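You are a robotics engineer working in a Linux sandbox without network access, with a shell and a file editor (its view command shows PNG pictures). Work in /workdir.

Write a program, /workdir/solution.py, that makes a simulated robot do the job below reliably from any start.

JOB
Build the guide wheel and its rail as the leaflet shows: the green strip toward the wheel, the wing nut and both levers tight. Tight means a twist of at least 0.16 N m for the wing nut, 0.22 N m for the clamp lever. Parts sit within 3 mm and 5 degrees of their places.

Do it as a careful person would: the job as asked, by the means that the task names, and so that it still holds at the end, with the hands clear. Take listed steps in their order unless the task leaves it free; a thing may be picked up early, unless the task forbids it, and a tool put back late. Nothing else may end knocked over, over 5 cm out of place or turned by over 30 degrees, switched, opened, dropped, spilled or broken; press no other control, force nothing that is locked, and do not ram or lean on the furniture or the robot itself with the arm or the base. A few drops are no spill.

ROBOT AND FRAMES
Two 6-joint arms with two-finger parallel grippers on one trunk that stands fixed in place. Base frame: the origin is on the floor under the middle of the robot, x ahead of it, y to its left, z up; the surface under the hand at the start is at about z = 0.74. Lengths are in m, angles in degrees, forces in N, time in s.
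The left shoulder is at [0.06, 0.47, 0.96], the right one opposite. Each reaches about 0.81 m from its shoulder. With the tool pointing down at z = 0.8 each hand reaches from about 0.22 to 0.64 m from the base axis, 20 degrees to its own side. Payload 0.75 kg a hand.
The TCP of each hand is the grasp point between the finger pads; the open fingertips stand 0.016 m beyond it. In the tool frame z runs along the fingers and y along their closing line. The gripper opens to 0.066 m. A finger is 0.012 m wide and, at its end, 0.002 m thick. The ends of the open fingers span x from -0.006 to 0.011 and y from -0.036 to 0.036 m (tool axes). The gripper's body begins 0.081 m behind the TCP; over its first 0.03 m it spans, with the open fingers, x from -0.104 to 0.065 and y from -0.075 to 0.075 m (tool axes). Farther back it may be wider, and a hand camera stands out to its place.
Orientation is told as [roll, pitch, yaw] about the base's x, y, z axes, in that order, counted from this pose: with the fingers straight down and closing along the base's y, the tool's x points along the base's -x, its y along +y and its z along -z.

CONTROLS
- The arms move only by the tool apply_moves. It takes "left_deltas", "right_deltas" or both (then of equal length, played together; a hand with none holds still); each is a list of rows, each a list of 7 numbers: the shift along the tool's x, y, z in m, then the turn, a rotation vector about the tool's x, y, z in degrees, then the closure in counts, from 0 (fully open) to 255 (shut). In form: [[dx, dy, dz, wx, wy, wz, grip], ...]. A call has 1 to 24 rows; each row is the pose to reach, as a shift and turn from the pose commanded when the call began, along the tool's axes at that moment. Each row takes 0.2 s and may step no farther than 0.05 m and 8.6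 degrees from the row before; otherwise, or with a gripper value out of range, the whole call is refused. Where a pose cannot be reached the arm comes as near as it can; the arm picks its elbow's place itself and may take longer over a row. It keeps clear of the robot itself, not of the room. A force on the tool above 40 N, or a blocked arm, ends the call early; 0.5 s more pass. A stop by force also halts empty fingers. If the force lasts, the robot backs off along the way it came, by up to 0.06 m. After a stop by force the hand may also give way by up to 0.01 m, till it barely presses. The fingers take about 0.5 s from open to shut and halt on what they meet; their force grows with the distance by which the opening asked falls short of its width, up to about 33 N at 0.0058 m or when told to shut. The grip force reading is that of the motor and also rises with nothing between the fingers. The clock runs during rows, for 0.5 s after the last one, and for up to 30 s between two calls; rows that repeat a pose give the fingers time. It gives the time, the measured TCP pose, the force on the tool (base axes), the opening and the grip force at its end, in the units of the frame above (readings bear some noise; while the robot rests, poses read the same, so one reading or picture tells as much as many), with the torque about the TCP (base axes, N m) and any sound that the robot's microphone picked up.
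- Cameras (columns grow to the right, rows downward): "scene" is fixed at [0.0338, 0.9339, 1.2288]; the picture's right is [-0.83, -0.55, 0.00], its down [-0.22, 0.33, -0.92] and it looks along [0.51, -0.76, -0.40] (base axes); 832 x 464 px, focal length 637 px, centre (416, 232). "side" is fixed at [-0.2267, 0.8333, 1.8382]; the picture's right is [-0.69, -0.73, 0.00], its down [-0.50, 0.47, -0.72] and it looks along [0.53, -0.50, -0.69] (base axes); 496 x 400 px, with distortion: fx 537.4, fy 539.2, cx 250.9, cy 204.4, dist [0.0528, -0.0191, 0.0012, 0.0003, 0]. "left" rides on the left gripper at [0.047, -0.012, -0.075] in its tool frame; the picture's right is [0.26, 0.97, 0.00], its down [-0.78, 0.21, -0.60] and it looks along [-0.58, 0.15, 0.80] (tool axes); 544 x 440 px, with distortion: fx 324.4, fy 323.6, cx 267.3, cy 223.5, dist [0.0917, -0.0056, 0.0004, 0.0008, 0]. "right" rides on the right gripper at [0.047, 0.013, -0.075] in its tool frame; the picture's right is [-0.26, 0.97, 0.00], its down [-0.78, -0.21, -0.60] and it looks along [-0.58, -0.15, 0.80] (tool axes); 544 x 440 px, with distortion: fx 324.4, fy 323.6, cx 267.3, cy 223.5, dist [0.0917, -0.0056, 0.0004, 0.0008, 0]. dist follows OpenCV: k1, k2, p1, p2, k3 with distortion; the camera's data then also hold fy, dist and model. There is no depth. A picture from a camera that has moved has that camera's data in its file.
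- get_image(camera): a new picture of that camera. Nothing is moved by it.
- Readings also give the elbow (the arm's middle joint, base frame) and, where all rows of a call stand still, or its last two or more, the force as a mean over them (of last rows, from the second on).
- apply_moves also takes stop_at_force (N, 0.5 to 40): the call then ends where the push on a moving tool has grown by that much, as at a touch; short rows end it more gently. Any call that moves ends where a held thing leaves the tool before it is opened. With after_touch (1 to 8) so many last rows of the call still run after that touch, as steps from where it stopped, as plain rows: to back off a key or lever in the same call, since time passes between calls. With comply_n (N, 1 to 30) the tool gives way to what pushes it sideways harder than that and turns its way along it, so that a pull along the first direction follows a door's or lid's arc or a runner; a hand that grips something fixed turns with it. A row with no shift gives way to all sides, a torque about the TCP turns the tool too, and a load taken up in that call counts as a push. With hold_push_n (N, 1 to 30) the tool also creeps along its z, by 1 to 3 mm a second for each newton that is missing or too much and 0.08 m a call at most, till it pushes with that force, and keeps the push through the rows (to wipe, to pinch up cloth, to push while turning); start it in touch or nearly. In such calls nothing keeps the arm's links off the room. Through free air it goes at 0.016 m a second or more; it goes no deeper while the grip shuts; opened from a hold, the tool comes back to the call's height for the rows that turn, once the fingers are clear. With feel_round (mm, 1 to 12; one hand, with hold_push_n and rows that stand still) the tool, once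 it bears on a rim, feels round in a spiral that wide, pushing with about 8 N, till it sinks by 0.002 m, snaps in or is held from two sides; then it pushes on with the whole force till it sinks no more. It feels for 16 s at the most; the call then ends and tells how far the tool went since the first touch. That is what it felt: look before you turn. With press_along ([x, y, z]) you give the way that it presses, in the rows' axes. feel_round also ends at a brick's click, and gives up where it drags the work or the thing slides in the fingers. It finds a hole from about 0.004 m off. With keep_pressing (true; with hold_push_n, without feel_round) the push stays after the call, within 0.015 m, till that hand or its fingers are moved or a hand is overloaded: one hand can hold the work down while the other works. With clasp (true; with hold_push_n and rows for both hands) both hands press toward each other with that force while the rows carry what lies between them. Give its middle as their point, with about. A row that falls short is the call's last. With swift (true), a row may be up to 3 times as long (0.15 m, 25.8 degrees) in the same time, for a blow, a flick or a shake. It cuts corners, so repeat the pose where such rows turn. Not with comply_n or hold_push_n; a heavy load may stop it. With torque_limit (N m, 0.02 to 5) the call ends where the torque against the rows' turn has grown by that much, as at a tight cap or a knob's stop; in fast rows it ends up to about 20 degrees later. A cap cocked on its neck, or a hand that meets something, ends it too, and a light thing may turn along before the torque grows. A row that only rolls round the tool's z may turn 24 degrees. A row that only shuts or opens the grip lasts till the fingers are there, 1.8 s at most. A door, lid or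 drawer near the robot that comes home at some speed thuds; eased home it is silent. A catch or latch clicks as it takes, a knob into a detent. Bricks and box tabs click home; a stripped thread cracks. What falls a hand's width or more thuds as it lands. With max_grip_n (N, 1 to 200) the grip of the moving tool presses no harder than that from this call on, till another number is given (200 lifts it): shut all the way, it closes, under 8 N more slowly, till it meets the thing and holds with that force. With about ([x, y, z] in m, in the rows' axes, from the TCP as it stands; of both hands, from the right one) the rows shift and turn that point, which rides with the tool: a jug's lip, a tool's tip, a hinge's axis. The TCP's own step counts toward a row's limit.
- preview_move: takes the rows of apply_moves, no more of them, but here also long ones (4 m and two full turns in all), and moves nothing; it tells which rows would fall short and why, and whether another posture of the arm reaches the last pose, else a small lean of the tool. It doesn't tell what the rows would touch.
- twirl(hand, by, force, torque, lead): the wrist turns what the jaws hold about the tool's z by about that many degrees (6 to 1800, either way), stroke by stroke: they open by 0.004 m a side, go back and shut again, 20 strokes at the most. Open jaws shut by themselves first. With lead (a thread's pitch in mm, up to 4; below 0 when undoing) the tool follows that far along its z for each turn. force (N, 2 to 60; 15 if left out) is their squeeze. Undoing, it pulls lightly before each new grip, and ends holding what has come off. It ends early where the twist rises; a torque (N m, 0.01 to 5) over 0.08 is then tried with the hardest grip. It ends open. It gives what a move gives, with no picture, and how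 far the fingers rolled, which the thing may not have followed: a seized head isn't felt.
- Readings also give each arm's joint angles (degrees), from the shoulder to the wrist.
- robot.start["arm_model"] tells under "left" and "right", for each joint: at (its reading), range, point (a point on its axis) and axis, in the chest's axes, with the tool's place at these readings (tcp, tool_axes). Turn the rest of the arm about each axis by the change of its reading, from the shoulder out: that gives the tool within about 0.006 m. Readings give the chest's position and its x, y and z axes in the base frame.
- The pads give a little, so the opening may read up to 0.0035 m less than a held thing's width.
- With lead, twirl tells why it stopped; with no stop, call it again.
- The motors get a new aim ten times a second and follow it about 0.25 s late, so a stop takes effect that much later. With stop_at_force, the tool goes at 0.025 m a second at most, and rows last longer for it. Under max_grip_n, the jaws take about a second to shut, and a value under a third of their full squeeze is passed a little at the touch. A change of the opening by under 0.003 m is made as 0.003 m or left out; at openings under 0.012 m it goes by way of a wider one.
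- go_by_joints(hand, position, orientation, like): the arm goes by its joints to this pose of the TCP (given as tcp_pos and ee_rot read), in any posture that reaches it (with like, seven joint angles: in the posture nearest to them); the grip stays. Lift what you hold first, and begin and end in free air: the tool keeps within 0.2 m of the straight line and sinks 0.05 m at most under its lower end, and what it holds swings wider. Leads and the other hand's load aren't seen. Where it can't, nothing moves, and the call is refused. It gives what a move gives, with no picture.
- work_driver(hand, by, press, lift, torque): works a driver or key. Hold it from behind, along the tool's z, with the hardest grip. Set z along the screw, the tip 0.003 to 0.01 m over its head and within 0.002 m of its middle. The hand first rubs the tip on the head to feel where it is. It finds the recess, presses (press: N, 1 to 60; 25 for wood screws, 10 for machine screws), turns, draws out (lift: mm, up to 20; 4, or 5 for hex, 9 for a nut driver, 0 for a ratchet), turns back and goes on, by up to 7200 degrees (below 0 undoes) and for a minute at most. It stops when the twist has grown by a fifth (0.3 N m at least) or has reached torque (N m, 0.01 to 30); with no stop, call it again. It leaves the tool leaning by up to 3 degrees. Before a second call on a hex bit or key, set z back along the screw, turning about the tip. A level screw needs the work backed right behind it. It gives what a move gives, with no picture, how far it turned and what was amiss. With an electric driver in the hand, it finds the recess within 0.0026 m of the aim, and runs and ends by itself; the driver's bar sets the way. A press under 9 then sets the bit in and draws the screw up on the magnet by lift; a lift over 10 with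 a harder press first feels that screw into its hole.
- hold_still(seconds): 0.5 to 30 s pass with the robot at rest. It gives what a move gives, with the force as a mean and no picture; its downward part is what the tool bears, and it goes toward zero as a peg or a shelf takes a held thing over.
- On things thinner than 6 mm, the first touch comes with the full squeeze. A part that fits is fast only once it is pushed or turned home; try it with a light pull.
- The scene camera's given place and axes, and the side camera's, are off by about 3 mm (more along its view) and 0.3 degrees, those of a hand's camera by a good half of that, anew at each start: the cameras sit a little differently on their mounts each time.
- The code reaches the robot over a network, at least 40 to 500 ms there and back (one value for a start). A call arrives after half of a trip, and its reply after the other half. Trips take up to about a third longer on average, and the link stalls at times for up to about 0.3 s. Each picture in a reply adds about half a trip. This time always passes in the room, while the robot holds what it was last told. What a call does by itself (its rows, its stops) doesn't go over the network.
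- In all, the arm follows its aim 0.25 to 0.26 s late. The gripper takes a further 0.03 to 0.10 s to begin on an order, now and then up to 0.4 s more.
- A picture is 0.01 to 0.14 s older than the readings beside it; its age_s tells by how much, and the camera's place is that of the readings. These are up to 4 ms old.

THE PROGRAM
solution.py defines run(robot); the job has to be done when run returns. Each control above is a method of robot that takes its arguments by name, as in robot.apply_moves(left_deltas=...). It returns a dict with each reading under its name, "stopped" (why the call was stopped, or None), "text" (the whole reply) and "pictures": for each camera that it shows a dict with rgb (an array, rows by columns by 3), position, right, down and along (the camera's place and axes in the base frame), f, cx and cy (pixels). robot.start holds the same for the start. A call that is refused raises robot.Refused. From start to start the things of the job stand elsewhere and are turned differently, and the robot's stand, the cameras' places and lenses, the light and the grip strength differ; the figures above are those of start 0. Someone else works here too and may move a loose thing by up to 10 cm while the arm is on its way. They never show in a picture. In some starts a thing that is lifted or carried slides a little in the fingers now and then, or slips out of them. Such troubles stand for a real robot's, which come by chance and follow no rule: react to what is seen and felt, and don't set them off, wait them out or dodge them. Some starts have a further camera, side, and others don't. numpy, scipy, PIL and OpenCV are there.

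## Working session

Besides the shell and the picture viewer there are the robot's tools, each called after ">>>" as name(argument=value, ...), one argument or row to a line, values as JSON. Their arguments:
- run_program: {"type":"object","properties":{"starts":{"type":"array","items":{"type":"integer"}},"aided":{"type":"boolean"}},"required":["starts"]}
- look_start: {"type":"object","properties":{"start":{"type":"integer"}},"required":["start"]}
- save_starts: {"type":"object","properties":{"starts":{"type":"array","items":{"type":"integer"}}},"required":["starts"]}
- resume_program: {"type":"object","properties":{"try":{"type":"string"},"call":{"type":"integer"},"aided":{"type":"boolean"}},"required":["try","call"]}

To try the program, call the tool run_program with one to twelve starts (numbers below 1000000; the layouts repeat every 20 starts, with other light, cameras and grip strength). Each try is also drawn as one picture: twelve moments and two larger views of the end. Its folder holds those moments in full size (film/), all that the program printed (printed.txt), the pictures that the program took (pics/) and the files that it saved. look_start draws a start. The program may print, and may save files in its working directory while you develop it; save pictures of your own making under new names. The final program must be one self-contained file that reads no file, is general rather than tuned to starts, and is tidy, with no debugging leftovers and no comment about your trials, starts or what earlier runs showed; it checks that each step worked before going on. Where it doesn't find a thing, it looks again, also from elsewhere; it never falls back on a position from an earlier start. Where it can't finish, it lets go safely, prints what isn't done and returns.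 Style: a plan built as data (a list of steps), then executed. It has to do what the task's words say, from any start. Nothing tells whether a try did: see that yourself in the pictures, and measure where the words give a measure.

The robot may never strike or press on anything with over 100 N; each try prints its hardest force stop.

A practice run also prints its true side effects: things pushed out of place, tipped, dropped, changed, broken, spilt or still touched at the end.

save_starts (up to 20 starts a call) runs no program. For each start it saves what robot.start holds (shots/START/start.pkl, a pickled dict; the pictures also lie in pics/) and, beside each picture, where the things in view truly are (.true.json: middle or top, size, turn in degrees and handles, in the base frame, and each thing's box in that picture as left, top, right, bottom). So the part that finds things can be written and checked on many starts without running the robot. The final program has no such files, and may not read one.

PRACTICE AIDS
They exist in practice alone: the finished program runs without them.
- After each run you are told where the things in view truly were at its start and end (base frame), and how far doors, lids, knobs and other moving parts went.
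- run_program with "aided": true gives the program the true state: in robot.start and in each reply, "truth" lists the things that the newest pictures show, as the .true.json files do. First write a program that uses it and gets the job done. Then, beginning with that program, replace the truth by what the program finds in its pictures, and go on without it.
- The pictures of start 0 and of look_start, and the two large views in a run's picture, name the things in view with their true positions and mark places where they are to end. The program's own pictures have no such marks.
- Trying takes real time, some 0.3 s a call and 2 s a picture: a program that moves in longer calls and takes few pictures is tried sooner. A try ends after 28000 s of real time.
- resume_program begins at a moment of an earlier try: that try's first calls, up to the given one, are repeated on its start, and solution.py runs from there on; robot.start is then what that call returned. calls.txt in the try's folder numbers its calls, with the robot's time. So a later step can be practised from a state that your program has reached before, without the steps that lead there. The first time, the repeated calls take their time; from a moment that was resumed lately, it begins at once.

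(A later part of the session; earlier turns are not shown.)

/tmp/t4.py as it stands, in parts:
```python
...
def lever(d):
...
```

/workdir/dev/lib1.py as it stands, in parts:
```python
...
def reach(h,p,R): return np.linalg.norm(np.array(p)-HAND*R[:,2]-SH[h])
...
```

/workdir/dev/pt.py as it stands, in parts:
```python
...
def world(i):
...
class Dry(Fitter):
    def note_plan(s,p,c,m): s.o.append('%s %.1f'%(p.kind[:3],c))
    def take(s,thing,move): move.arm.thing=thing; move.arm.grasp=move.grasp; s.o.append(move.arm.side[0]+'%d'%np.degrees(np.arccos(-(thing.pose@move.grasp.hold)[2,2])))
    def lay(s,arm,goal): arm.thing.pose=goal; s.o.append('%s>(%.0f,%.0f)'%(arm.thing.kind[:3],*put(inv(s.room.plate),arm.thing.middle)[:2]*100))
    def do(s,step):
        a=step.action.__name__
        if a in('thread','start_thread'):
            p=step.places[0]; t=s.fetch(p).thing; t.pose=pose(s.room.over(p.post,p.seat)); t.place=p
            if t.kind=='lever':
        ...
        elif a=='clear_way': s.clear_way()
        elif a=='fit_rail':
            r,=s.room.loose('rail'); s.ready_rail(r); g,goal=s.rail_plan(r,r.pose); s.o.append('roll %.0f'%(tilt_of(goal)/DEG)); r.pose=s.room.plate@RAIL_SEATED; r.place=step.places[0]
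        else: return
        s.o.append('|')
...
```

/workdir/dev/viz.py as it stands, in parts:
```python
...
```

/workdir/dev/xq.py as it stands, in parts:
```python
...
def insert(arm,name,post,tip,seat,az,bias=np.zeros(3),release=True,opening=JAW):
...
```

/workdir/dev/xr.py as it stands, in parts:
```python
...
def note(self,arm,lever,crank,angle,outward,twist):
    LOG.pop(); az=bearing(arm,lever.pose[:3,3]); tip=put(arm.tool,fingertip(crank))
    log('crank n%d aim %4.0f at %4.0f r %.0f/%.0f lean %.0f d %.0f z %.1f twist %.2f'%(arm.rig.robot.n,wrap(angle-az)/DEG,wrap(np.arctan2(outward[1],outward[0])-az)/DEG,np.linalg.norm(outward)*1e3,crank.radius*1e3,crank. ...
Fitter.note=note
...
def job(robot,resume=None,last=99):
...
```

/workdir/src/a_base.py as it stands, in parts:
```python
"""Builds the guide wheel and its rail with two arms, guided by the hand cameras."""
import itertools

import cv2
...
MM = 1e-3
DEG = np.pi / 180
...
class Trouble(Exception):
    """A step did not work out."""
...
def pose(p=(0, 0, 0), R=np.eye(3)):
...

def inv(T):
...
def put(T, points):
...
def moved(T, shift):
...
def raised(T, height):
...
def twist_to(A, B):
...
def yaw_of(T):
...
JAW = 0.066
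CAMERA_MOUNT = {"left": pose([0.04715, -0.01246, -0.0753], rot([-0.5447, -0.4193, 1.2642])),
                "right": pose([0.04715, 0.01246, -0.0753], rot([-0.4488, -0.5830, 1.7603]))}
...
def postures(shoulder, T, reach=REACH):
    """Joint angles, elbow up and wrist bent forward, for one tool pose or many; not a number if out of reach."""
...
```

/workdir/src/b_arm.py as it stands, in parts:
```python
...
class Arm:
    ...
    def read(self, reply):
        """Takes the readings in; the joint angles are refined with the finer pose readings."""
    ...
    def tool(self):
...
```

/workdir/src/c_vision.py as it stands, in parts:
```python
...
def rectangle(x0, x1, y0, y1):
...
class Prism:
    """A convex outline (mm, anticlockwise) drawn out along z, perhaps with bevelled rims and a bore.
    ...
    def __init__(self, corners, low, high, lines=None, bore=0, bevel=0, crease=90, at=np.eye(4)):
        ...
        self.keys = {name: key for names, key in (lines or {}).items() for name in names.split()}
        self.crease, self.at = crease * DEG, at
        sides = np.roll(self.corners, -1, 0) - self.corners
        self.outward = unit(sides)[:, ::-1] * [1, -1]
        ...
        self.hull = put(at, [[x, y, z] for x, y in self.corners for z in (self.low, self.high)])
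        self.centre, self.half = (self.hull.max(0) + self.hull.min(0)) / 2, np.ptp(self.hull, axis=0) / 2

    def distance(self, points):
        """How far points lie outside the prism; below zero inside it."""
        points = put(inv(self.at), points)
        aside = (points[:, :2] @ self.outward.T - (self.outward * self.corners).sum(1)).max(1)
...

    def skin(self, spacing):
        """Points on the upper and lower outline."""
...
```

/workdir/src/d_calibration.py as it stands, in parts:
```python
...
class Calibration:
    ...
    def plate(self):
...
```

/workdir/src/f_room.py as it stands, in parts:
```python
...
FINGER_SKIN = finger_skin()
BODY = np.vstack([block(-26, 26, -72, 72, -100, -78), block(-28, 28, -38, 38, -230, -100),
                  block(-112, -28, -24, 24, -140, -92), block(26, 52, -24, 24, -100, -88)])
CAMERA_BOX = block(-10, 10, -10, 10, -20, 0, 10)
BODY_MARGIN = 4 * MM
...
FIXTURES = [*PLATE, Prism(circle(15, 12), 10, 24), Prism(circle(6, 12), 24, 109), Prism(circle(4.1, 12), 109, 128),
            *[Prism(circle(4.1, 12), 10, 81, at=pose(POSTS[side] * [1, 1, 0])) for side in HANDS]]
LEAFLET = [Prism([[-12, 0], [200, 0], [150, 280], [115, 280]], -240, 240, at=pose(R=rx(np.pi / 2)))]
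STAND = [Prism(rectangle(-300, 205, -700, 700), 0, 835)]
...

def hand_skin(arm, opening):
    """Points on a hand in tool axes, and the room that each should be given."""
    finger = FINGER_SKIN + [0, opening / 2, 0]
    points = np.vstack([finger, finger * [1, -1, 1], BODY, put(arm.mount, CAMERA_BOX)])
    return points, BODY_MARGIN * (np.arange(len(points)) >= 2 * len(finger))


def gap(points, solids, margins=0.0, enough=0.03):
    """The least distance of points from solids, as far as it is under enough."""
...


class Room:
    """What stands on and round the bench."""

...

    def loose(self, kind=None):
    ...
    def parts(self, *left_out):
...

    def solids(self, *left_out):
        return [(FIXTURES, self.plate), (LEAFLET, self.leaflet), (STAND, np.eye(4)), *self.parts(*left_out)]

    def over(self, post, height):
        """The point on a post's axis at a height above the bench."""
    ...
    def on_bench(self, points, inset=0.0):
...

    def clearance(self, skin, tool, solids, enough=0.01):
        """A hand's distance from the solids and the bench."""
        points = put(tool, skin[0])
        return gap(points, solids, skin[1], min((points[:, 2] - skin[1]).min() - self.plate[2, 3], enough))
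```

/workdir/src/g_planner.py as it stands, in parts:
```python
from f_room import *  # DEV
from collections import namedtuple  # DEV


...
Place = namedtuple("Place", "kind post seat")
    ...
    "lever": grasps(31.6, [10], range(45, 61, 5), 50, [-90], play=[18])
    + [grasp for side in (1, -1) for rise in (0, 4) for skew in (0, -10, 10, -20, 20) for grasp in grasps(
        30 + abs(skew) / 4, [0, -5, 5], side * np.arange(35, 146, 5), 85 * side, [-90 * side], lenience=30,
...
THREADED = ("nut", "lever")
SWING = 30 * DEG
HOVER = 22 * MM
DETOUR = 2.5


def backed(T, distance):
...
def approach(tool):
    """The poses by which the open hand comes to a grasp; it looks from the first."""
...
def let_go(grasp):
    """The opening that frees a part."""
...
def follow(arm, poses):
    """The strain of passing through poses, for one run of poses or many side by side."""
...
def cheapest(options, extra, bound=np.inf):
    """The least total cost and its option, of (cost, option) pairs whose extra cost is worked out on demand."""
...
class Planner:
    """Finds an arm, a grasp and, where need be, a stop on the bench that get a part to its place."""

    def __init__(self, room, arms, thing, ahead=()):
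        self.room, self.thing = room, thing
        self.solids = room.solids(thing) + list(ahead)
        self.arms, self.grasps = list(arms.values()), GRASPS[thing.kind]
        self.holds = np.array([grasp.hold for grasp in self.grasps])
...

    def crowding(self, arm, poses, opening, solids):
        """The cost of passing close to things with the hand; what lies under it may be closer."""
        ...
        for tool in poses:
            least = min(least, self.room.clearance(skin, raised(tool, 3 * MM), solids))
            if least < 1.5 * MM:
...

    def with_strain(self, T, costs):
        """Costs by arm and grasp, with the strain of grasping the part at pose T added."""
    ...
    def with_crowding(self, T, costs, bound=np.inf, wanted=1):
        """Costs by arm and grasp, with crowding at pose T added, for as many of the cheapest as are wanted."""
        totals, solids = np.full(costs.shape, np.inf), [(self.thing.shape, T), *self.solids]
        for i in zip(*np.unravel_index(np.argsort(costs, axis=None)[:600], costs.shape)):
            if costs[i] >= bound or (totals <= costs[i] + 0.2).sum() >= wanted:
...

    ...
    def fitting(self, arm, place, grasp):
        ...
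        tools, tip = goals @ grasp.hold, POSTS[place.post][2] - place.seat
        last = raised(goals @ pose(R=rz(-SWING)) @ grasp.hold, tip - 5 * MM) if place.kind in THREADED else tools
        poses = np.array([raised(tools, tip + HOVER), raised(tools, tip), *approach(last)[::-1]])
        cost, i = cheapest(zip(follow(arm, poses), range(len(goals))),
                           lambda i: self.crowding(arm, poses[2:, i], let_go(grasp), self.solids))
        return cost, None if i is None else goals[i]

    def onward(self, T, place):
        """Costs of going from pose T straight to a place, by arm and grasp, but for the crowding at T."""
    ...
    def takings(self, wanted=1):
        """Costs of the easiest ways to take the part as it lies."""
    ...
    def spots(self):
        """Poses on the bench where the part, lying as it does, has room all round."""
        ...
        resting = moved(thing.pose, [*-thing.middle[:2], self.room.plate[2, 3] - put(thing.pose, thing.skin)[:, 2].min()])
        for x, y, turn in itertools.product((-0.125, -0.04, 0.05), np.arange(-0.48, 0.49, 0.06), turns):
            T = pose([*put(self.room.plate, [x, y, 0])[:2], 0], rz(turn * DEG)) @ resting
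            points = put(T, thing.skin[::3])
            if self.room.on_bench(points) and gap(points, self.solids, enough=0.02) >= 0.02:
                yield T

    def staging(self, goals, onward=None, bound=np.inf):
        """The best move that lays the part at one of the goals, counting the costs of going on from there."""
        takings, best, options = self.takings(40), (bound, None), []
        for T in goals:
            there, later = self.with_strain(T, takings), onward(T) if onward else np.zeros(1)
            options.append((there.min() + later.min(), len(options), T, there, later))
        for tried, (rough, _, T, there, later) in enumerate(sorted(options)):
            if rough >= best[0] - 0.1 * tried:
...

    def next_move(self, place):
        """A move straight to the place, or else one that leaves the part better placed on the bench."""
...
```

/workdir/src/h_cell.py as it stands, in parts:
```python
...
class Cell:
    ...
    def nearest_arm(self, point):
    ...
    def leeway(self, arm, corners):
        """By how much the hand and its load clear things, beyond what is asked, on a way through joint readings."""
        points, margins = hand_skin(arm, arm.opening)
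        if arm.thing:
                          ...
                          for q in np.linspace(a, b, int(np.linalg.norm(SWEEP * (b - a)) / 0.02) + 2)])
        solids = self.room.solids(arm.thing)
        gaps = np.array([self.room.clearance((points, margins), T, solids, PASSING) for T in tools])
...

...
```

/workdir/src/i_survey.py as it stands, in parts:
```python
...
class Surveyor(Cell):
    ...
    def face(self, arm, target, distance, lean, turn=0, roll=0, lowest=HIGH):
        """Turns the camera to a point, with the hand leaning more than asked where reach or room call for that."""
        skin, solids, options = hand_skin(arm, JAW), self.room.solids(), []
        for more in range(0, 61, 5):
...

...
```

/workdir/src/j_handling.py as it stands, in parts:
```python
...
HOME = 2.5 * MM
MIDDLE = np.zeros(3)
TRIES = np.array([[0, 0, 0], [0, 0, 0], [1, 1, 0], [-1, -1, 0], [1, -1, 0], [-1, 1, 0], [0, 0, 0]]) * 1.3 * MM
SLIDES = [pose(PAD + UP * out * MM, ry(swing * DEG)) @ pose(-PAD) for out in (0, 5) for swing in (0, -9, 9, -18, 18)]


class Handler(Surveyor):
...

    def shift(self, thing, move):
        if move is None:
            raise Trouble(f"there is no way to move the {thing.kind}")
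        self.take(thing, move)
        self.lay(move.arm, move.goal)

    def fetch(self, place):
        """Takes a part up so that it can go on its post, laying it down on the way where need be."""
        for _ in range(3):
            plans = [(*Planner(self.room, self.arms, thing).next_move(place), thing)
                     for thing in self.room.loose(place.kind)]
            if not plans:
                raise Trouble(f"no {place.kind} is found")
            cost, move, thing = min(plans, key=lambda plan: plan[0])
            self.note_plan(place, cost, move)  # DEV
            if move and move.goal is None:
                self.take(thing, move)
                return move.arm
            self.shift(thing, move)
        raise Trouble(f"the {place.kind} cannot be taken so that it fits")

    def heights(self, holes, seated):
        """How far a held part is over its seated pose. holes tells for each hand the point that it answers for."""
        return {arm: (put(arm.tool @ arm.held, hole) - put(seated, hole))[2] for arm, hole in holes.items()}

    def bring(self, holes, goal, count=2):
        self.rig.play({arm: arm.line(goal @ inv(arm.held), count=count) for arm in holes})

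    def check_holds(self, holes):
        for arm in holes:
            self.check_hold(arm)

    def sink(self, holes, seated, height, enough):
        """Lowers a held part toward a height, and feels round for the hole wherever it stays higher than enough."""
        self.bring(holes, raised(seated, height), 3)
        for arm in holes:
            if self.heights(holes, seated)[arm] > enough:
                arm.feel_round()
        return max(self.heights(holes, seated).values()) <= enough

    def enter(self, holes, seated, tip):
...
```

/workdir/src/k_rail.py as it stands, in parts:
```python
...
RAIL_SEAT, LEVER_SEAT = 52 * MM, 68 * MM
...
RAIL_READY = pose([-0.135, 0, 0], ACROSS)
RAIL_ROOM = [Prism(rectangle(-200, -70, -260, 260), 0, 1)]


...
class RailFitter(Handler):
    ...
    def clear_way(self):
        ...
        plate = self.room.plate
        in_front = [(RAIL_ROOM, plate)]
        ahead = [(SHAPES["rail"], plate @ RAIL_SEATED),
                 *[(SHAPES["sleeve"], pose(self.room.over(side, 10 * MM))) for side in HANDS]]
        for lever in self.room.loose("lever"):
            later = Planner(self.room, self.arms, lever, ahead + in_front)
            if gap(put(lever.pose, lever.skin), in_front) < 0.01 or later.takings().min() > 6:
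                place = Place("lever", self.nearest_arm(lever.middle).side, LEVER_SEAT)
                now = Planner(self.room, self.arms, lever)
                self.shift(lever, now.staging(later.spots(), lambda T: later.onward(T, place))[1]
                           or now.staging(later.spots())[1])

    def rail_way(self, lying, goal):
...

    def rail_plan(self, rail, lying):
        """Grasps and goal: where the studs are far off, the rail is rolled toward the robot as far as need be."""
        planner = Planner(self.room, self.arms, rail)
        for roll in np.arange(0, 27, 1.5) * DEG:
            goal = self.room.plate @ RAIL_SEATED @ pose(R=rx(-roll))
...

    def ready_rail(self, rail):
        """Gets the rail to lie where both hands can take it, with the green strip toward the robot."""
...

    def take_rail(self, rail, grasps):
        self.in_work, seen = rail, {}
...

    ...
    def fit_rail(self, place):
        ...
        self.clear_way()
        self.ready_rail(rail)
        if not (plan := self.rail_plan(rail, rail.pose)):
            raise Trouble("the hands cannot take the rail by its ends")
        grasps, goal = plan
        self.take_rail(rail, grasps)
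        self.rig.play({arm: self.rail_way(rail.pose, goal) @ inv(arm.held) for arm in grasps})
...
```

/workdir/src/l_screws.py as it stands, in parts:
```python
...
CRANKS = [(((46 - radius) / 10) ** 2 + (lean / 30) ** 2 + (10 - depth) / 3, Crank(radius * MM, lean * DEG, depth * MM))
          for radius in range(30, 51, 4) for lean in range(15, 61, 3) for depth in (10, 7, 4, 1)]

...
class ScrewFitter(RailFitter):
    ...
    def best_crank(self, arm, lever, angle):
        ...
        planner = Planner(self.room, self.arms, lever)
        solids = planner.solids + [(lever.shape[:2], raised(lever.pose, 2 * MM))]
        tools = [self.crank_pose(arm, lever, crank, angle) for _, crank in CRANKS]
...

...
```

```bash
cd /workdir; python3 - <<'EOF'
def sub(f,a,b):
    s=open(f).read(); assert a in s,(f,a); open(f,'w').write(s.replace(a,b))
f='src/g_planner.py'
sub(f,"np.argsort(costs, axis=None)[:600]","np.argsort(costs, axis=None)")
sub(f,"self.takings(40)","self.takings(np.inf)")
EOF
cd dev; cat > t2.py <<'EOF'
from pt import *
for i in (8,19,0):
    c=world(i)
    try:
        for step in PLAN: c.do(step)
    except Trouble as e: c.o.append('!!!! %s'%e)
    print(i,*c.o[-14:])
    for t in c.room.loose('lever'):
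        p=Planner(c.room,c.arms,t); T=t.pose; print(' lever',T[:3,3],'strain',p.with_strain(T,np.tile(p.tolls,(2,1))).min(1),'takings',p.takings().min(1))
        for side in HANDS:
            pl=Place('lever',side,LEVER_SEAT); p.onward(T,pl); print('  ',side,p.far_ends[pl].min(1))
EOF
python3 t2.py
```

```text
8 r25 sle>(-12,12) sle 6.1 l50 | sle 0.4 r25 | r10 rai>(-14,0) roll 19 | lev inf !!!! there is no way to move the lever
 lever [ 0.5  -0.62  0.76] strain [ inf 0.23] takings [ inf 0.35]
   left [inf inf]
   right [ inf 0.35]
 lever [ 0.58 -0.6   0.76] strain [ inf 0.17] takings [ inf 0.36]
   left [inf inf]
   right [ inf 0.35]
19 | hub 1.1 l40 | bea 0.5 r19 | spa 0.8 r29 | nut 2.6 l40 | !!!! there is no way to move the lever
 lever [ 0.61 -0.36  0.76] strain [ inf 0.26] takings [ inf 0.29]
   left [0.99  inf]
   right [ inf 0.32]
 lever [ 0.79 -0.3   0.76] strain [ inf 7.28] takings [inf inf]
   left [0.99  inf]
   right [ inf 0.32]
0 l25 | bea 1.0 r35 | spa 0.8 l19 | nut 0.4 l19 | | sle inf !!!! there is no way to move the sleeve
 lever [ 0.55 -0.47  0.76] strain [ inf 0.24] takings [ inf 0.43]
   left [0.3 inf]
   right [ inf 0.24]
 lever [ 0.72 -0.42  0.76] strain [ inf 0.67] takings [ inf 0.68]
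   left [0.3 inf]
   right [ inf 0.24]
```

```bash
cd /workdir/dev; cat > t2.py <<'EOF'
from pt import *
c=world(8)
try:
    for step in PLAN: c.do(step)
except Trouble as e: pass
t=c.room.loose('lever')[0]; p=Planner(c.room,c.arms,t); arm=c.arms['left']; place=Place('lever','left',LEVER_SEAT)
for g in [g for g in p.grasps if g.family]:
    goals=np.array([pose(c.room.over('left',place.seat),rz(a*DEG)) for a in range(0,360,5)]); tools=goals@g.hold; tip=.013
    last=raised(goals@pose(R=rz(-SWING))@g.hold,tip-.005); poses=np.array([raised(tools,tip+HOVER),raised(tools,tip),*approach(last)[::-1]])
    f=follow(arm,poses)
    for i in np.flatnonzero(np.isfinite(follow(arm,poses[:3]))): print(g.family,i*5,'%.1f'%f[i],p.crowding(arm,poses[2:,i],let_go(g),p.solids),*(postures(arm.shoulder,poses[:,i])[:,[1,3,4]]/DEG).round())
c=world(0)
try:
    for step in PLAN: c.do(step)
except Trouble as e: pass
print(c.room.plate[:3,3])
for t in c.room.loose('sleeve'):
    p=Planner(c.room,c.arms,t); pl=Place('sleeve','left',.01); p.onward(t.pose,pl); print(t.pose[:3,3],p.takings().min(1),p.far_ends[pl].min(1))
    tk=p.takings(np.inf); S={}
    for T in p.spots(): S[tuple((put(inv(c.room.plate),T[:3,3])[:2]*100).round())]=(p.with_strain(T,tk).min(),p.onward(T,pl).min())
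    print(*['%d,%d:%.1f/%.1f'%(*k,*v) for k,v in S.items()])
EOF
python3 t2.py
```

```text
[0.53 0.04 0.74]
[ 0.73 -0.25  0.74] [ inf 1.18] [ 0. inf]
-12,-48:2.2/inf -12,-42:2.0/inf -12,-36:1.9/inf -12,-30:1.8/inf -12,-24:1.7/inf -12,18:inf/0.3 -12,24:inf/0.4 -12,30:inf/0.4 -12,36:inf/0.4 -12,42:inf/0.4 -12,48:inf/0.4 -4,-42:1.8/inf -4,-36:1.8/inf -4,-30:1.7/inf -4,-24:1.6/inf -4,24:inf/0.2 -4,30:inf/0.3 -4,36:inf/0.3 -4,42:inf/0.3 -4,48:inf/0.3 5,-42:1.7/inf 5,-36:1.6/inf 5,-30:1.6/inf 5,24:inf/0.0 5,30:inf/0.1 5,36:inf/0.1 5,42:inf/0.1 5,48:inf/0.1
[ 0.61 -0.16  0.74] [inf  0.] [ 0. inf]
-12,-48:0.5/inf -12,-42:0.4/inf -12,-36:0.4/inf -12,-30:0.4/inf -12,-24:0.3/inf -12,18:inf/0.3 -12,24:inf/0.4 -12,30:inf/0.4 -12,36:inf/0.4 -12,42:inf/0.4 -12,48:inf/0.4 -4,-42:0.3/inf -4,-36:0.3/inf -4,-30:0.2/inf -4,-24:0.2/inf -4,24:inf/0.2 -4,30:inf/0.3 -4,36:inf/0.3 -4,42:inf/0.3 -4,48:inf/0.3 5,-42:0.1/inf 5,-36:0.1/inf 5,-30:0.1/inf 5,-24:0.1/inf 5,24:inf/0.0 5,30:inf/0.1 5,36:inf/0.1 5,42:inf/0.1 5,48:inf/0.1
```

```bash
cd /workdir; python3 - <<'EOF'
def sub(f,a,b):
    s=open(f).read(); assert a in s,(f,a); open(f,'w').write(s.replace(a,b))
f='src/g_planner.py'
sub(f,'''        last = raised(goals @ pose(R=rz(-SWING)) @ grasp.hold, tip - 5 * MM) if place.kind in THREADED else tools
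        poses = np.array([raised(tools, tip + HOVER), raised(tools, tip), *approach(last)[::-1]])
        cost, i = cheapest(zip(follow(arm, poses), range(len(goals))),
                           lambda i: self.crowding(arm, poses[2:, i], let_go(grasp), self.solids))
''','''        swing = [raised(goals @ pose(R=rz(-turn)) @ grasp.hold, tip - 5 * MM) for turn in np.linspace(0, SWING, 4)]
        down = swing if place.kind in THREADED else [tools]
        poses = np.array([raised(tools, tip + HOVER), *down, *approach(down[-1])[1::-1]])
        cost, i = cheapest(zip(follow(arm, poses), range(len(goals))),
                           lambda i: self.crowding(arm, poses[1:, i], let_go(grasp), self.solids))
''')
sub(f,'''    def __init__(self, room, arms, thing, ahead=()):
        self.room, self.thing = room, thing
        self.solids = room.solids(thing) + list(ahead)
''','''    def __init__(self, room, arms, thing, gone=(), ahead=()):
        self.room, self.thing = room, thing
        self.solids = room.solids(thing, *gone) + list(ahead)
''')
sub(f,"itertools.product((-0.125, -0.04, 0.05), np.arange(-0.48, 0.49, 0.06), turns)","itertools.product((-0.15, -0.115, -0.04, 0.05), SPOT_ROWS, turns)")
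sub(f,"DETOUR = 2.5\n","DETOUR = 2.5\nSPOT_ROWS = np.r_[-48:-24:6, -24:24:4, 24:49:6] / 100\n")
sub(f,"self.room.on_bench(points) and","self.room.on_bench(points, 0.02) and")
sub(f,'''            there, later = self.with_strain(T, takings), onward(T) if onward else np.zeros(1)
            options.append((there.min() + later.min(), len(options), T, there, later))
''','''            later = onward(T) if onward else np.zeros(1)
            if later.min() < bound:
                there = self.with_strain(T, takings)
                options.append((there.min() + later.min(), len(options), T, there, later))
''')
f='src/k_rail.py'
sub(f,'''        in_front = [(RAIL_ROOM, plate)]
        ahead =''','''        gone = self.room.loose("rail") + self.room.loose("sleeve")
        ahead =''')
sub(f,'''            later = Planner(self.room, self.arms, lever, ahead + in_front)
            if gap(put(lever.pose, lever.skin), in_front) < 0.01 or later.takings().min() > 6:
                place = Place("lever", self.nearest_arm(lever.middle).side, LEVER_SEAT)
                now = Planner(self.room, self.arms, lever)
                self.shift(lever, now.staging(later.spots(), lambda T: later.onward(T, place))[1]
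                           or now.staging(later.spots())[1])
''','''            later = Planner(self.room, self.arms, lever, gone, ahead)
            if self.in_front(lever.pose, lever) or later.takings().min() > 12:
                place = Place("lever", self.nearest_arm(lever.middle).side, LEVER_SEAT)
                self.lay_aside(lever, lambda T: later.onward(T, place))
''')
sub(f,"RAIL_ROOM = [Prism(rectangle(-200, -70, -260, 260), 0, 1)]\n","")
f='src/j_handling.py'
sub(f,"MIDDLE = np.zeros(3)\n","MIDDLE = np.zeros(3)\n# The strip in front of the plate, which both hands reach.\nFRONT = [Prism(rectangle(-200, -70, -260, 260), 0, 1)]\n")
sub(f,'''    def shift(self, thing, move):
        if move is None:
            raise Trouble(f"there is no way to move the {thing.kind}")
        self.take(thing, move)
        self.lay(move.arm, move.goal)

    def fetch(self, place):
        """Takes a part up so that it can go on its post, laying it down on the way where need be."""
        for _ in range(3):
            plans = [(*Planner(self.room, self.arms, thing).next_move(place), thing)
                     for thing in self.room.loose(place.kind)]
            if not plans:
                raise Trouble(f"no {place.kind} is found")
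            cost, move, thing = min(plans, key=lambda plan: plan[0])
            self.note_plan(place, cost, move)  # DEV
            if move and move.goal is None:
                self.take(thing, move)
                return move.arm
            self.shift(thing, move)
        raise Trouble(f"the {place.kind} cannot be taken so that it fits")
''','''    def shift(self, thing, move):
        self.take(thing, move)
        self.lay(move.arm, move.goal)

    def in_front(self, T, thing):
        return gap(put(T, thing.skin), [(FRONT, self.room.plate)]) < 0.01

    def lay_aside(self, thing, onward=None):
        """Moves a part to a side of the bench, if it can be so that it goes on easily from there."""
        planner = Planner(self.room, self.arms, thing)
        spots = [T for T in planner.spots()
                 if not self.in_front(T, thing) and np.linalg.norm(T[:3, 3] - thing.pose[:3, 3]) > 0.1]
        move = onward and planner.staging(spots, onward)[1] or planner.staging(spots)[1]
        if not move:
            raise Trouble(f"the {thing.kind} cannot be laid aside")
        self.shift(thing, move)

    def make_room(self, things, plan):
        """Lays aside a neighbour without which there would be a plan for one of the things."""
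        for thing, other in itertools.product(things, self.room.loose()):
            near = self.in_front(other.pose, other) or gap(put(thing.pose, thing.skin), [(other.shape, other.pose)], 0, 0.2) < 0.2
            if other is not thing and near and plan(Planner(self.room, self.arms, thing, [other])):
                return self.lay_aside(other)
        raise Trouble(f"there is no way to move the {things[0].kind}")

    def fetch(self, place):
        """Takes a part up so that it can go on its post, laying it down on the way where need be."""
        for _ in range(4):
            if not (things := self.room.loose(place.kind)):
                raise Trouble(f"no {place.kind} is found")
            plans = [(*Planner(self.room, self.arms, thing).next_move(place), thing) for thing in things]
            cost, move, thing = min(plans, key=lambda plan: plan[0])
            self.note_plan(place, cost, move)  # DEV
            if move is None:
                self.make_room(things, lambda planner: planner.next_move(place)[1])
            elif move.goal is None:
                self.take(thing, move)
                return move.arm
            else:
                self.shift(thing, move)
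        raise Trouble(f"the {place.kind} cannot be taken so that it fits")
''')
f='src/k_rail.py'
sub(f,'''    def rail_plan(self, rail, lying):
        """Grasps and goal: where the studs are far off, the rail is rolled toward the robot as far as need be."""
        planner = Planner(self.room, self.arms, rail)
''','''    def rail_plan(self, planner, lying):
        """Grasps and goal: where the studs are far off, the rail is rolled toward the robot as far as need be."""
''')
s=open(f).read(); a=s.index('    def ready_rail'); b=s.index('    def take_rail')
s=s[:a]+'''    def rail_move(self, planner):
        """A move that lays the rail where both hands can take it, with the green strip toward the robot."""
        for y in (0, -0.03, 0.03, -0.06, 0.06):
            goal = moved(self.room.plate @ RAIL_READY, [0, y, 0])
            if gap(put(goal, planner.thing.skin), planner.solids) > 0.01 and self.rail_plan(planner, goal):
                if move := planner.staging([goal])[1]:
                    return move
        return None

    def ready_rail(self, rail):
        """Gets the rail to lie ready, and returns the plan for going on with both hands."""
        for _ in range(4):
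            planner = Planner(self.room, self.arms, rail)
            off = np.abs(twist_to(self.room.plate @ RAIL_READY, rail.pose))
            if off[:3].max() < 12 * DEG and off[3:].max() < 0.07 and (plan := self.rail_plan(planner, rail.pose)):
                return plan
            if move := self.rail_move(planner):
                self.shift(rail, move)
            else:
                self.make_room([rail], self.rail_move)
        raise Trouble("the rail cannot be laid ready")

'''+s[b:]
s=s.replace('''        self.ready_rail(rail)
        if not (plan := self.rail_plan(rail, rail.pose)):
            raise Trouble("the hands cannot take the rail by its ends")
        grasps, goal = plan
''','''        grasps, goal = self.ready_rail(rail)
''')
open(f,'w').write(s)
sub('dev/pt.py',"s.ready_rail(r); g,goal=s.rail_plan(r,r.pose);","g,goal=s.ready_rail(r);")
EOF
cd dev; (python3 pt.py 0 8 6 > /tmp/p1.txt 2>&1 &  python3 pt.py 19 15 18 > /tmp/p2.txt 2>&1; wait); cat /tmp/p1.txt /tmp/p2.txt
```

```text
0 bus 0.6 r35 | dis 0.3 l19 | tyr 1.7 l40 | hub 0.1 l25 | bea 1.0 r35 | spa 0.8 l19 | nut 0.4 l19 | | sle 2.6 r19 sle>(-15,-12) sle 0.0 l25 | sle 1.2 r40 | r10 rai>(-14,0) roll 8 | lev 5.3 r18 lev>(-12,-8) lev 2.2 l35 crank r46 d10 | lev 4.2 r35 crank r46 d10 | 78s
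8 bus 0.6 r29 | dis 5.0 l50 | tyr 4.0 l50 | hub 2.8 l19 hub>(-12,20) hub 0.0 r25 | bea 0.6 r25 | spa 0.4 r25 | nut 3.1 l14 nut>(-15,16) nut 0.2 r19 | r24 lev>(-4,-48) | sle 8.6 r25 sle>(-15,16) sle 6.1 l50 | sle 0.4 r25 | r10 rai>(-14,0) roll 19 | lev 6.1 r8 lev>(-12,8) lev 3.1 l40 !!!! the fingers cannot get round a lever 132s
6 bus 0.5 r29 | dis 0.4 l19 | tyr 2.0 l40 | hub 0.0 l25 | bea 0.6 r25 | spa 0.8 l19 | nut 0.3 l14 | r8 lev>(-4,-42) r37 lev>(5,-48) | sle 2.7 r25 sle>(-12,4) sle 0.1 l19 | sle 0.3 r19 | r10 rai>(-14,0) roll 0 | lev 4.8 r6 lev>(-15,8) lev 1.7 l35 crank r46 d10 | lev 1.7 r35 crank r46 d10 | 138s
19 bus 0.6 r29 | dis 1.4 l40 | tyr 1.6 l40 | hub 1.1 l40 | bea 0.5 r19 | spa 0.8 r29 | nut 2.6 l40 | !!!! the lever cannot be laid aside 10s
15 bus 0.5 r29 | dis 0.4 l19 | tyr 2.0 l40 | hub 0.2 l19 | bea 0.1 r25 | spa 0.4 l25 | nut 3.9 l10 nut>(-12,-8) nut 0.2 l19 | r39 lev>(-12,-42) | sle 0.1 l19 | sle 0.4 r25 | r10 rai>(-14,0) roll 0 | lev 4.6 r20 lev>(-12,4) lev 1.5 l35 crank r46 d10 | lev 4.8 r8 lev>(-15,-30) lev 1.7 r35 crank r42 d10 | 121s
18 bus 0.4 r29 | dis 0.3 l19 | tyr 1.9 l40 | hub 0.0 l25 | bea 0.3 l29 | spa 0.4 l19 | nut 0.5 l19 | r44 lev>(5,-24) r8 lev>(-4,-42) | sle 0.0 l25 | sle 0.2 r29 | r10 rai>(-14,0) roll 0 | lev 4.7 r5 lev>(-15,8) lev 1.8 l35 crank r42 d10 | lev 1.8 r35 crank r42 d10 | 107s
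```

```bash
cd /workdir; python3 - <<'EOF'
def sub(f,a,b):
    s=open(f).read(); assert a in s,(f,a); open(f,'w').write(s.replace(a,b))
f='src/k_rail.py'
sub(f,'''        gone = self.room.loose("rail") + self.room.loose("sleeve")
''','')
sub(f,'''            later = Planner(self.room, self.arms, lever, gone, ahead)
            if self.in_front(lever.pose, lever) or later.takings().min() > 12:
''','''            now, later = (Planner(self.room, self.arms, lever, self.room.loose(), solids) for solids in ((), ahead))
            if self.in_front(lever.pose, lever) or later.takings().min() > now.takings().min() + 3:
''')
f='src/l_screws.py'
sub(f,"for radius in range(30, 51, 4) for lean in range(15, 61, 3) for depth in (10, 7, 4, 1)]","for radius in range(31, 50, 3) for lean in range(15, 61, 3) for depth in range(10, -6, -3)]")
EOF
cd dev; python3 -m cProfile -s cumtime pt.py 19 8 2>&1 | head -48 | cut -c1-420
```

```text
19 bus 0.6 r29 | dis 1.4 l40 | tyr 1.6 l40 | hub 1.1 l40 | bea 0.5 r19 | spa 0.8 r29 | nut 2.6 l40 | | sle 4.3 r19 sle>(-12,-4) sle 1.6 l40 | sle 0.2 r19 | r10 rai>(-14,0) roll 10 | lev 8.0 r6 lev>(-15,8) lev 4.9 l40 crank r43 d7 | lev inf !!!! there is no way to move the lever 98s
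8 bus 0.6 r29 | dis 5.0 l50 | tyr 4.0 l50 | hub 2.8 l19 hub>(-12,20) hub 0.0 r25 | bea 0.6 r25 | spa 0.4 r25 | nut 3.1 l14 nut>(-15,16) nut 0.2 r19 | r24 lev>(-4,-48) | sle 8.6 r25 sle>(-15,16) sle 6.1 l50 | sle 0.4 r25 | r10 rai>(-14,0) roll 19 | lev 6.1 r8 lev>(-12,8) lev 3.1 l40 crank r40 d-5 | lev 1.9 r35 crank r43 d10 | 183s
         35693909 function calls (35691200 primitive calls) in 282.202 seconds

   Ordered by: cumulative time

   ncalls  tottime  percall  cumtime  percall filename:lineno(function)
    137/1    0.002    0.000  282.219  282.219 {built-in method builtins.exec}
        1    0.002    0.002  282.219  282.219 pt.py:1(<module>)
       36    0.013    0.000  280.840    7.801 pt.py:24(do)
       22    0.002    0.000  259.918   11.814 j_handling.py:141(fetch)
       36    0.038    0.001  259.845    7.218 g_planner.py:200(next_move)
       22    0.108    0.005  244.675   11.122 g_planner.py:183(staging)
    86478   78.230    0.001  190.953    0.002 f_room.py:58(gap)
    28571    0.942    0.000  185.257    0.006 g_planner.py:113(crowding)
    73635    1.032    0.000  175.402    0.002 f_room.py:104(clearance)
      200    1.782    0.009  172.212    0.861 g_planner.py:131(with_crowding)
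       30    0.001    0.000  171.206    5.707 g_planner.py:167(takings)
    10534    8.023    0.001   54.611    0.005 g_planner.py:122(with_strain)
     7139    0.374    0.000   48.028    0.007 g_planner.py:158(onward)
    23300    1.534    0.000   45.778    0.002 g_planner.py:83(follow)
  4804004   44.438    0.000   44.438    0.000 {method 'reduce' of 'numpy.ufunc' objects}
  3350281   39.375    0.000   41.717    0.000 a_base.py:56(put)
    23300   22.429    0.001   33.765    0.001 a_base.py:144(postures)
  3856896    5.444    0.000   33.540    0.000 {method 'all' of 'numpy.ndarray' objects}
  3856896    2.889    0.000   28.096    0.000 _methods.py:66(_all)
     6893    0.024    0.000   25.713    0.004 g_planner.py:204(<lambda>)
     7274    0.614    0.000   24.030    0.003 g_planner.py:172(spots)
     1474    0.534    0.000   21.345    0.014 g_planner.py:147(fitting)
   133710   10.634    0.000   20.231    0.000 c_vision.py:97(distance)
     1616    0.036    0.000   17.724    0.011 g_planner.py:90(cheapest)
     2284    0.020    0.000   15.813    0.007 g_planner.py:155(<lambda>)
        2    0.000    0.000   13.178    6.589 k_rail.py:27(clear_way)
   266860    0.465    0.000   10.261    0.000 {method 'max' of 'numpy.ndarray' objects}
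   266860    0.232    0.000    9.796    0.000 _methods.py:41(_amax)
   282549    4.389    0.000    9.258    0.000 a_base.py:52(inv)
   520866    3.419    0.000    9.061    0.000 a_base.py:46(pose)
        1    0.004    0.004    8.565    8.565 j_handling.py:123(lay_aside)
    23300    4.265    0.000    8.338    0.000 g_planner.py:74(strain)
   307908    0.584    0.000    7.614    0.000 {method 'min' of 'numpy.ndarray' objects}
    28571    2.001    0.000    7.605    0.000 f_room.py:51(hand_skin)
   307908    0.273    0.000    7.031    0.000 _methods.py:45(_amin)
       54    0.071    0.001    6.171    0.114 l_screws.py:88(best_crank)
    48370    0.319    0.000    5.827    0.000 g_planner.py:64(approach)
   520978    4.107    0.000    5.646    0.000 _twodim_base_impl.py:176(eye)
    86478    0.277    0.000    5.378    0.000 _stride_tricks_impl.py:367(broadcast_to)
    86493    3.268    0.000    5.101    0.000 _stride_tricks_impl.py:340(_broadcast_to)
    23308    1.891    0.000    4.604    0.000 numeric.py:1556(cross)
```

```bash
cd /workdir; python3 - <<'EOF'
import re
def sub(f,a,b):
    s=open(f).read(); assert a in s,(f,a); open(f,'w').write(s.replace(a,b))
f='src/f_room.py'
s=open(f).read(); a=s.index('def gap('); b=s.index('class Room')
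s=s[:a]+'''class Solids:
    """Shapes at their poses, to be kept clear of."""

    def __init__(self, placed):
        self.prisms = [(prism, inv(T)) for shape, T in placed for prism in shape]
        hulls = [put(T, prism.hull) for shape, T in placed for prism in shape]
        self.boxes = np.array([[hull.min(0), hull.max(0)] for hull in hulls])[..., None]

    def gap(self, points, margins=0.0, enough=0.03):
        """The least distance of points, less their margins, as far as it is under enough."""
        margins, columns, least = margins + np.zeros(len(points)), points.T.copy(), enough
        low, high = self.boxes[:, 0] - max(enough, 0) - BODY_MARGIN, self.boxes[:, 1] + max(enough, 0) + BODY_MARGIN
        for i in np.flatnonzero(((low[..., 0] < columns.max(1)) & (high[..., 0] > columns.min(1))).all(1)):
            near = np.flatnonzero(((columns > low[i]) & (columns < high[i])).all(0))
            if len(near):
                prism, into = self.prisms[i]
                least = min(least, (prism.distance(put(into, points[near])) - margins[near]).min())
        return least


'''+s[b:]
s=s.replace('''    def solids(self, *left_out):
        return [(FIXTURES, self.plate), (LEAFLET, self.leaflet), (STAND, np.eye(4)), *self.parts(*left_out)]
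''','''    def contents(self, *left_out):
        return [(FIXTURES, self.plate), (LEAFLET, self.leaflet), (STAND, np.eye(4)), *self.parts(*left_out)]
''')
s=s.replace("return gap(points, solids, skin[1], min(","return solids.gap(points, skin[1], min(")
s=s.replace('''def hand_skin(arm, opening):
    """Points on a hand in tool axes, and the room that each should be given."""
    finger = FINGER_SKIN + [0, opening / 2, 0]
    points = np.vstack([finger, finger * [1, -1, 1], BODY, put(arm.mount, CAMERA_BOX)])''','''@functools.lru_cache
def hand_skin(side, opening):
    """Points on a hand in tool axes, and the room that each should be given."""
    finger = FINGER_SKIN + [0, opening / 2, 0]
    points = np.vstack([finger, finger * [1, -1, 1], BODY, put(CAMERA_MOUNT[side], CAMERA_BOX)])''')
open(f,'w').write(s)
sub('src/a_base.py','import itertools\n','import functools\nimport itertools\nfrom collections import namedtuple\n')
sub('src/g_planner.py','from collections import namedtuple  # DEV\n','')
sub('src/c_vision.py','''        self.centre, self.half = (self.hull.max(0) + self.hull.min(0)) / 2, np.ptp(self.hull, axis=0) / 2
''','')
sub('src/c_vision.py','''        self.crease, self.at = crease * DEG, at
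''','''        self.crease, self.at, self.into = crease * DEG, at, inv(at)
''')
s=open('src/c_vision.py').read().replace('inv(self.at)','self.into'); open('src/c_vision.py','w').write(s)
f='src/g_planner.py'
sub(f,'''        self.solids = room.solids(thing, *gone) + list(ahead)
''','''        self.others = room.contents(thing, *gone) + list(ahead)
        self.solids = Solids(self.others)
''')
sub(f,"hand_skin(arm, opening)","hand_skin(arm.side, opening)")
sub(f,"[(self.thing.shape, T), *self.solids]","Solids([(self.thing.shape, T), *self.others])")
sub(f,"gap(points, self.solids, enough=0.02)","self.solids.gap(points, enough=0.02)")
sub(f,"self.room.clearance(skin, raised(tool, 3 * MM), solids))","self.room.clearance(skin, raised(tool, 3 * MM), solids, 6 * MM))")
f='src/h_cell.py'
sub(f,"hand_skin(arm, arm.opening)","hand_skin(arm.side, arm.opening)")
sub(f,"solids = self.room.solids(arm.thing)","solids = Solids(self.room.contents(arm.thing))")
f='src/i_survey.py'
sub(f,"hand_skin(arm, JAW), self.room.solids(), []","hand_skin(arm.side, JAW), Solids(self.room.contents()), []")
sub(f,"self.room.solids(","self.room.contents(")
f='src/j_handling.py'
sub(f,"gap(put(T, thing.skin), [(FRONT, self.room.plate)]) < 0.01","Solids([(FRONT, self.room.plate)]).gap(put(T, thing.skin)) < 0.01")
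sub(f,"near = self.in_front(other.pose, other) or gap(put(thing.pose, thing.skin), [(other.shape, other.pose)], 0, 0.2) < 0.2","near = self.in_front(other.pose, other) or np.linalg.norm(other.middle - thing.middle) < 0.25")
sub('src/k_rail.py',"gap(put(goal, planner.thing.skin), planner.solids) > 0.01","planner.solids.gap(put(goal, planner.thing.skin)) > 0.01")
sub('src/l_screws.py',"solids = planner.solids + [(lever.shape[:2], raised(lever.pose, 2 * MM))]","solids = Solids([*planner.others, (lever.shape[:2], raised(lever.pose, 2 * MM))])")
sub('src/f_room.py',"def clearance(self, skin, tool, solids, enough=0.01):","def clearance(self, skin, tool, solids, enough):")
EOF
cd dev; cat > t2.py <<'EOF'
from pt import *
c=world(19); t=c.room.loose('lever')[1]; print(t.pose, c.room.leaflet[:3,3],yaw_of(c.room.leaflet)/DEG)
p=Planner(c.room,c.arms,t,c.room.loose()); T=t.pose; S=p.with_strain(T,np.tile(p.tolls,(2,1)))[1]; arm=c.arms['right']
for j in np.argsort(S)[:25]:
    if S[j]==np.inf: break
    g=p.grasps[j]; tool=T@g.hold; pts,m=hand_skin('right',g.opening); P=put(raised(tool,.003),pts)
    print('%.1f'%S[j],'w %.0f'%(g.width*1e3),'lean %.0f'%(np.arccos(-tool[2,2])/DEG),'az %.0f'%(np.arctan2(tool[1,2],tool[0,2])/DEG),'bench %.1f'%((P[:,2]-m).min()*1e3-740),'self %.1f'%(Solids([(t.shape,T)]).gap(P,m)*1e3),'others %.1f'%(p.solids.gap(P,m)*1e3),(postures(arm.shoulder,tool)/DEG).round())
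EOF
python3 t2.py; python3 pt.py 6
```

```text
[[ 0.25 -0.05 -0.97  0.79]
 [-0.96 -0.14 -0.24 -0.3 ]
 [-0.12  0.99 -0.09  0.76]
 [ 0.    0.    0.    1.  ]] [ 0.78 -0.06  0.74] 9.0
7.3 w 30 lean 50 az 20 bench 4.3 self -1.9 others 30.0 [ 11.  69. -46.  24.  18. -20.]
7.5 w 30 lean 50 az 20 bench -13.3 self -2.7 others 30.0 [ 11.  69. -43.  26.  16. 158.]
7.7 w 30 lean 50 az 20 bench 8.3 self -0.3 others 30.0 [ 11.  69. -45.  24.  18. -20.]
7.8 w 30 lean 50 az 20 bench -8.9 self 1.2 others 30.0 [ 11.  70. -46.  24.  18. 160.]
7.9 w 30 lean 50 az 20 bench -9.3 self -1.1 others 30.0 [ 11.  68. -43.  26.  16. 158.]
8.0 w 32 lean 49 az 11 bench 3.8 self -4.0 others 30.0 [ 14.  69. -46.  -6.  18.  17.]
8.2 w 32 lean 49 az 11 bench -10.1 self -4.3 others 30.0 [  14.   69.  -44.   -7.   16. -162.]
8.5 w 32 lean 49 az 11 bench 7.8 self -2.6 others 30.0 [ 14.  69. -46.  -6.  18.  17.]
8.5 w 30 lean 50 az 20 bench 5.2 self -2.0 others 30.0 [ 11.  69. -46.  24.  18. -20.]
8.6 w 32 lean 49 az 11 bench -5.8 self -1.2 others 28.8 [  14.   70.  -47.   -6.   18. -163.]
8.7 w 30 lean 50 az 20 bench -13.3 self -2.7 others 30.0 [ 11.  69. -43.  26.  16. 158.]
8.7 w 32 lean 49 az 11 bench -6.1 self -2.9 others 30.0 [  14.   68.  -43.   -7.   16. -162.]
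8.9 w 30 lean 50 az 20 bench 9.1 self -0.7 others 30.0 [ 11.  69. -45.  24.  18. -20.]
9.0 w 30 lean 50 az 20 bench -8.9 self 0.7 others 30.0 [ 11.  70. -46.  24.  18. 160.]
9.1 w 30 lean 50 az 20 bench -9.3 self -1.5 others 30.0 [ 11.  68. -43.  26.  16. 158.]
9.2 w 32 lean 49 az 11 bench 4.8 self -3.4 others 30.0 [ 14.  69. -46.  -6.  18.  17.]
9.3 w 32 lean 56 az 29 bench -28.7 self -2.1 others 30.0 [  8.  70. -41.  68.  18. 109.]
9.4 w 30 lean 60 az 19 bench -38.1 self -2.5 others 30.0 [ 11.  69. -37. 105.   6.  80.]
9.4 w 32 lean 49 az 11 bench -10.1 self -3.1 others 30.0 [  14.   69.  -44.   -7.   16. -162.]
9.6 w 32 lean 56 az 29 bench 9.0 self 1.1 others 30.0 [  8.  69. -42.  64.  19. -67.]
9.7 w 32 lean 49 az 11 bench 8.7 self -2.8 others 30.0 [ 14.  69. -46.  -6.  18.  17.]
9.7 w 32 lean 56 az 29 bench -24.7 self -0.3 others 30.0 [  8.  69. -41.  67.  18. 109.]
9.7 w 30 lean 60 az 19 bench -38.6 self -2.4 others 30.0 [ 11.  68. -35. 116.   7.  68.]
9.8 w 30 lean 60 az 19 bench 4.2 self -2.4 others 30.0 [  11.   68.  -36.  107.    7. -103.]
9.8 w 35 lean 53 az 1 bench 3.7 self -3.9 others 27.1 [ 17.  70. -45. -44.  18.  63.]
6 bus 0.5 r29 | dis 0.4 l19 | tyr 2.0 l40 | hub 0.0 l25 | bea 0.6 r25 | spa 0.8 l19 | nut 0.3 l14 | r8 lev>(-4,-42) r37 lev>(5,-48) | sle 2.7 r25 sle>(-12,4) sle 0.1 l19 | sle 0.3 r19 | r10 rai>(-14,0) roll 0 | lev 4.8 r6 lev>(-15,8) lev 1.7 l35 crank r46 d10 | lev 1.7 r35 crank r46 d10 | 72s
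```

```bash
cd /workdir; sed -i 's/for side in (1, -1) for rise in (0, 4) for skew/for side in (1, -1) for rise in (0, 4, 7) for skew/' src/g_planner.py; cat > solution.py <<'EOF'
import sys; sys.path.insert(0,'/workdir/dev')
from xr import *
def run(robot): job(robot)
EOF
cd dev; python3 pt.py 19
```

```text
19 bus 0.6 r29 | dis 1.4 l40 | tyr 1.6 l40 | hub 1.1 l40 | bea 0.5 r19 | spa 0.8 r29 | nut 2.6 l40 | | sle 4.3 r19 sle>(-12,-4) sle 1.6 l40 | sle 0.2 r19 | r10 rai>(-14,0) roll 10 | lev 8.0 r6 lev>(-15,8) lev 4.9 l40 crank r43 d7 | lev 14.7 r50 lev>(-4,-36) lev 1.9 r35 crank r46 d10 | 55s
```

>>> run_program(
  starts=[3],
)

```text
start 3: the program ran to its end; ended at 276 s after 212 calls; force stops 2, the hardest at 40 N; side effects: gw disc is still touched; gw disc does not stay where it was left; picture: runs/037_start3/film.png
truly, at the start (base frame, m): bronze bush middle [0.424, -0.431, 0.747], turned -119.0 degrees; wheel disc middle [0.386, 0.396, 0.765], turned -142.0 degrees; wheel tyre middle [0.515, 0.199, 0.758], turned -84.0 degrees; wheel hub middle [0.37, 0.136, 0.759], turned 86.0 degrees; ball bearing middle [0.609, -0.485, 0.748], turned -104.0 degrees; black spacer middle [0.723, 0.282, 0.746], turned -68.0 degrees; guide rail middle [0.397, -0.136, 0.748], turned -92.0 degrees; post sleeve middle [0.34, 0.009, 0.761], turned 96.0 degrees; post sleeve middle [0.335, -0.314, 0.761], turned -66.0 degrees; wing nut middle [0.594, 0.45, 0.752], turned 103.0 degrees; clamp lever middle [0.52, -0.259, 0.752], turned -166.0 degrees; clamp lever middle [0.51, -0.392, 0.752], turned -60.0 degrees
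truly, at the end (base frame, m): bronze bush middle [0.48, -0.06, 0.771], turned -166.0 degrees; wheel disc middle [0.476, -0.058, 0.91], turned 78.0 degrees; wheel tyre middle [0.515, 0.199, 0.758], turned -84.0 degrees; wheel hub middle [0.37, 0.136, 0.759], turned 86.0 degrees; ball bearing middle [0.609, -0.485, 0.748], turned -104.0 degrees; black spacer middle [0.723, 0.282, 0.746], turned -68.0 degrees; guide rail middle [0.397, -0.136, 0.748], turned -92.0 degrees; post sleeve middle [0.34, 0.009, 0.761], turned 96.0 degrees; post sleeve middle [0.335, -0.314, 0.761], turned -66.0 degrees; wing nut middle [0.594, 0.45, 0.752], turned 103.0 degrees; clamp lever middle [0.52, -0.259, 0.752], turned -166.0 degrees; clamp lever middle [0.51, -0.392, 0.752], turned -60.0 degrees; leaflet middle [0.777, -0.177, 0.873], turned -103.0 degrees
put the disc on the axle: a move was stopped: stopped in row 2 (left hand): the force on the tool passed its limit at 40 N (the readings are from after the stop); the commanded pose is now the measured one
put the disc on the axle: a move was stopped: stopped (left hand): the force on the tool passed its limit at 40 N (the readings are from after the stop); the commanded pose is now the measured one
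put the disc on the axle: the left arm cannot reach a pose
put the disc on the axle: the left arm cannot reach a pose
put the disc on the axle: the left arm cannot reach a pose
put the disc on the axle: the left arm cannot reach a pose
take the hands away: the left arm cannot reach a pose
take the hands away: the left arm cannot reach a pose
take the hands away: the left arm cannot reach a pose
take the hands away: the left arm cannot reach a pose
take the hands away: the left arm cannot reach a pose
take the hands away: the left arm cannot reach a pose
NOT DONE from 3 put the disc on the axle
```

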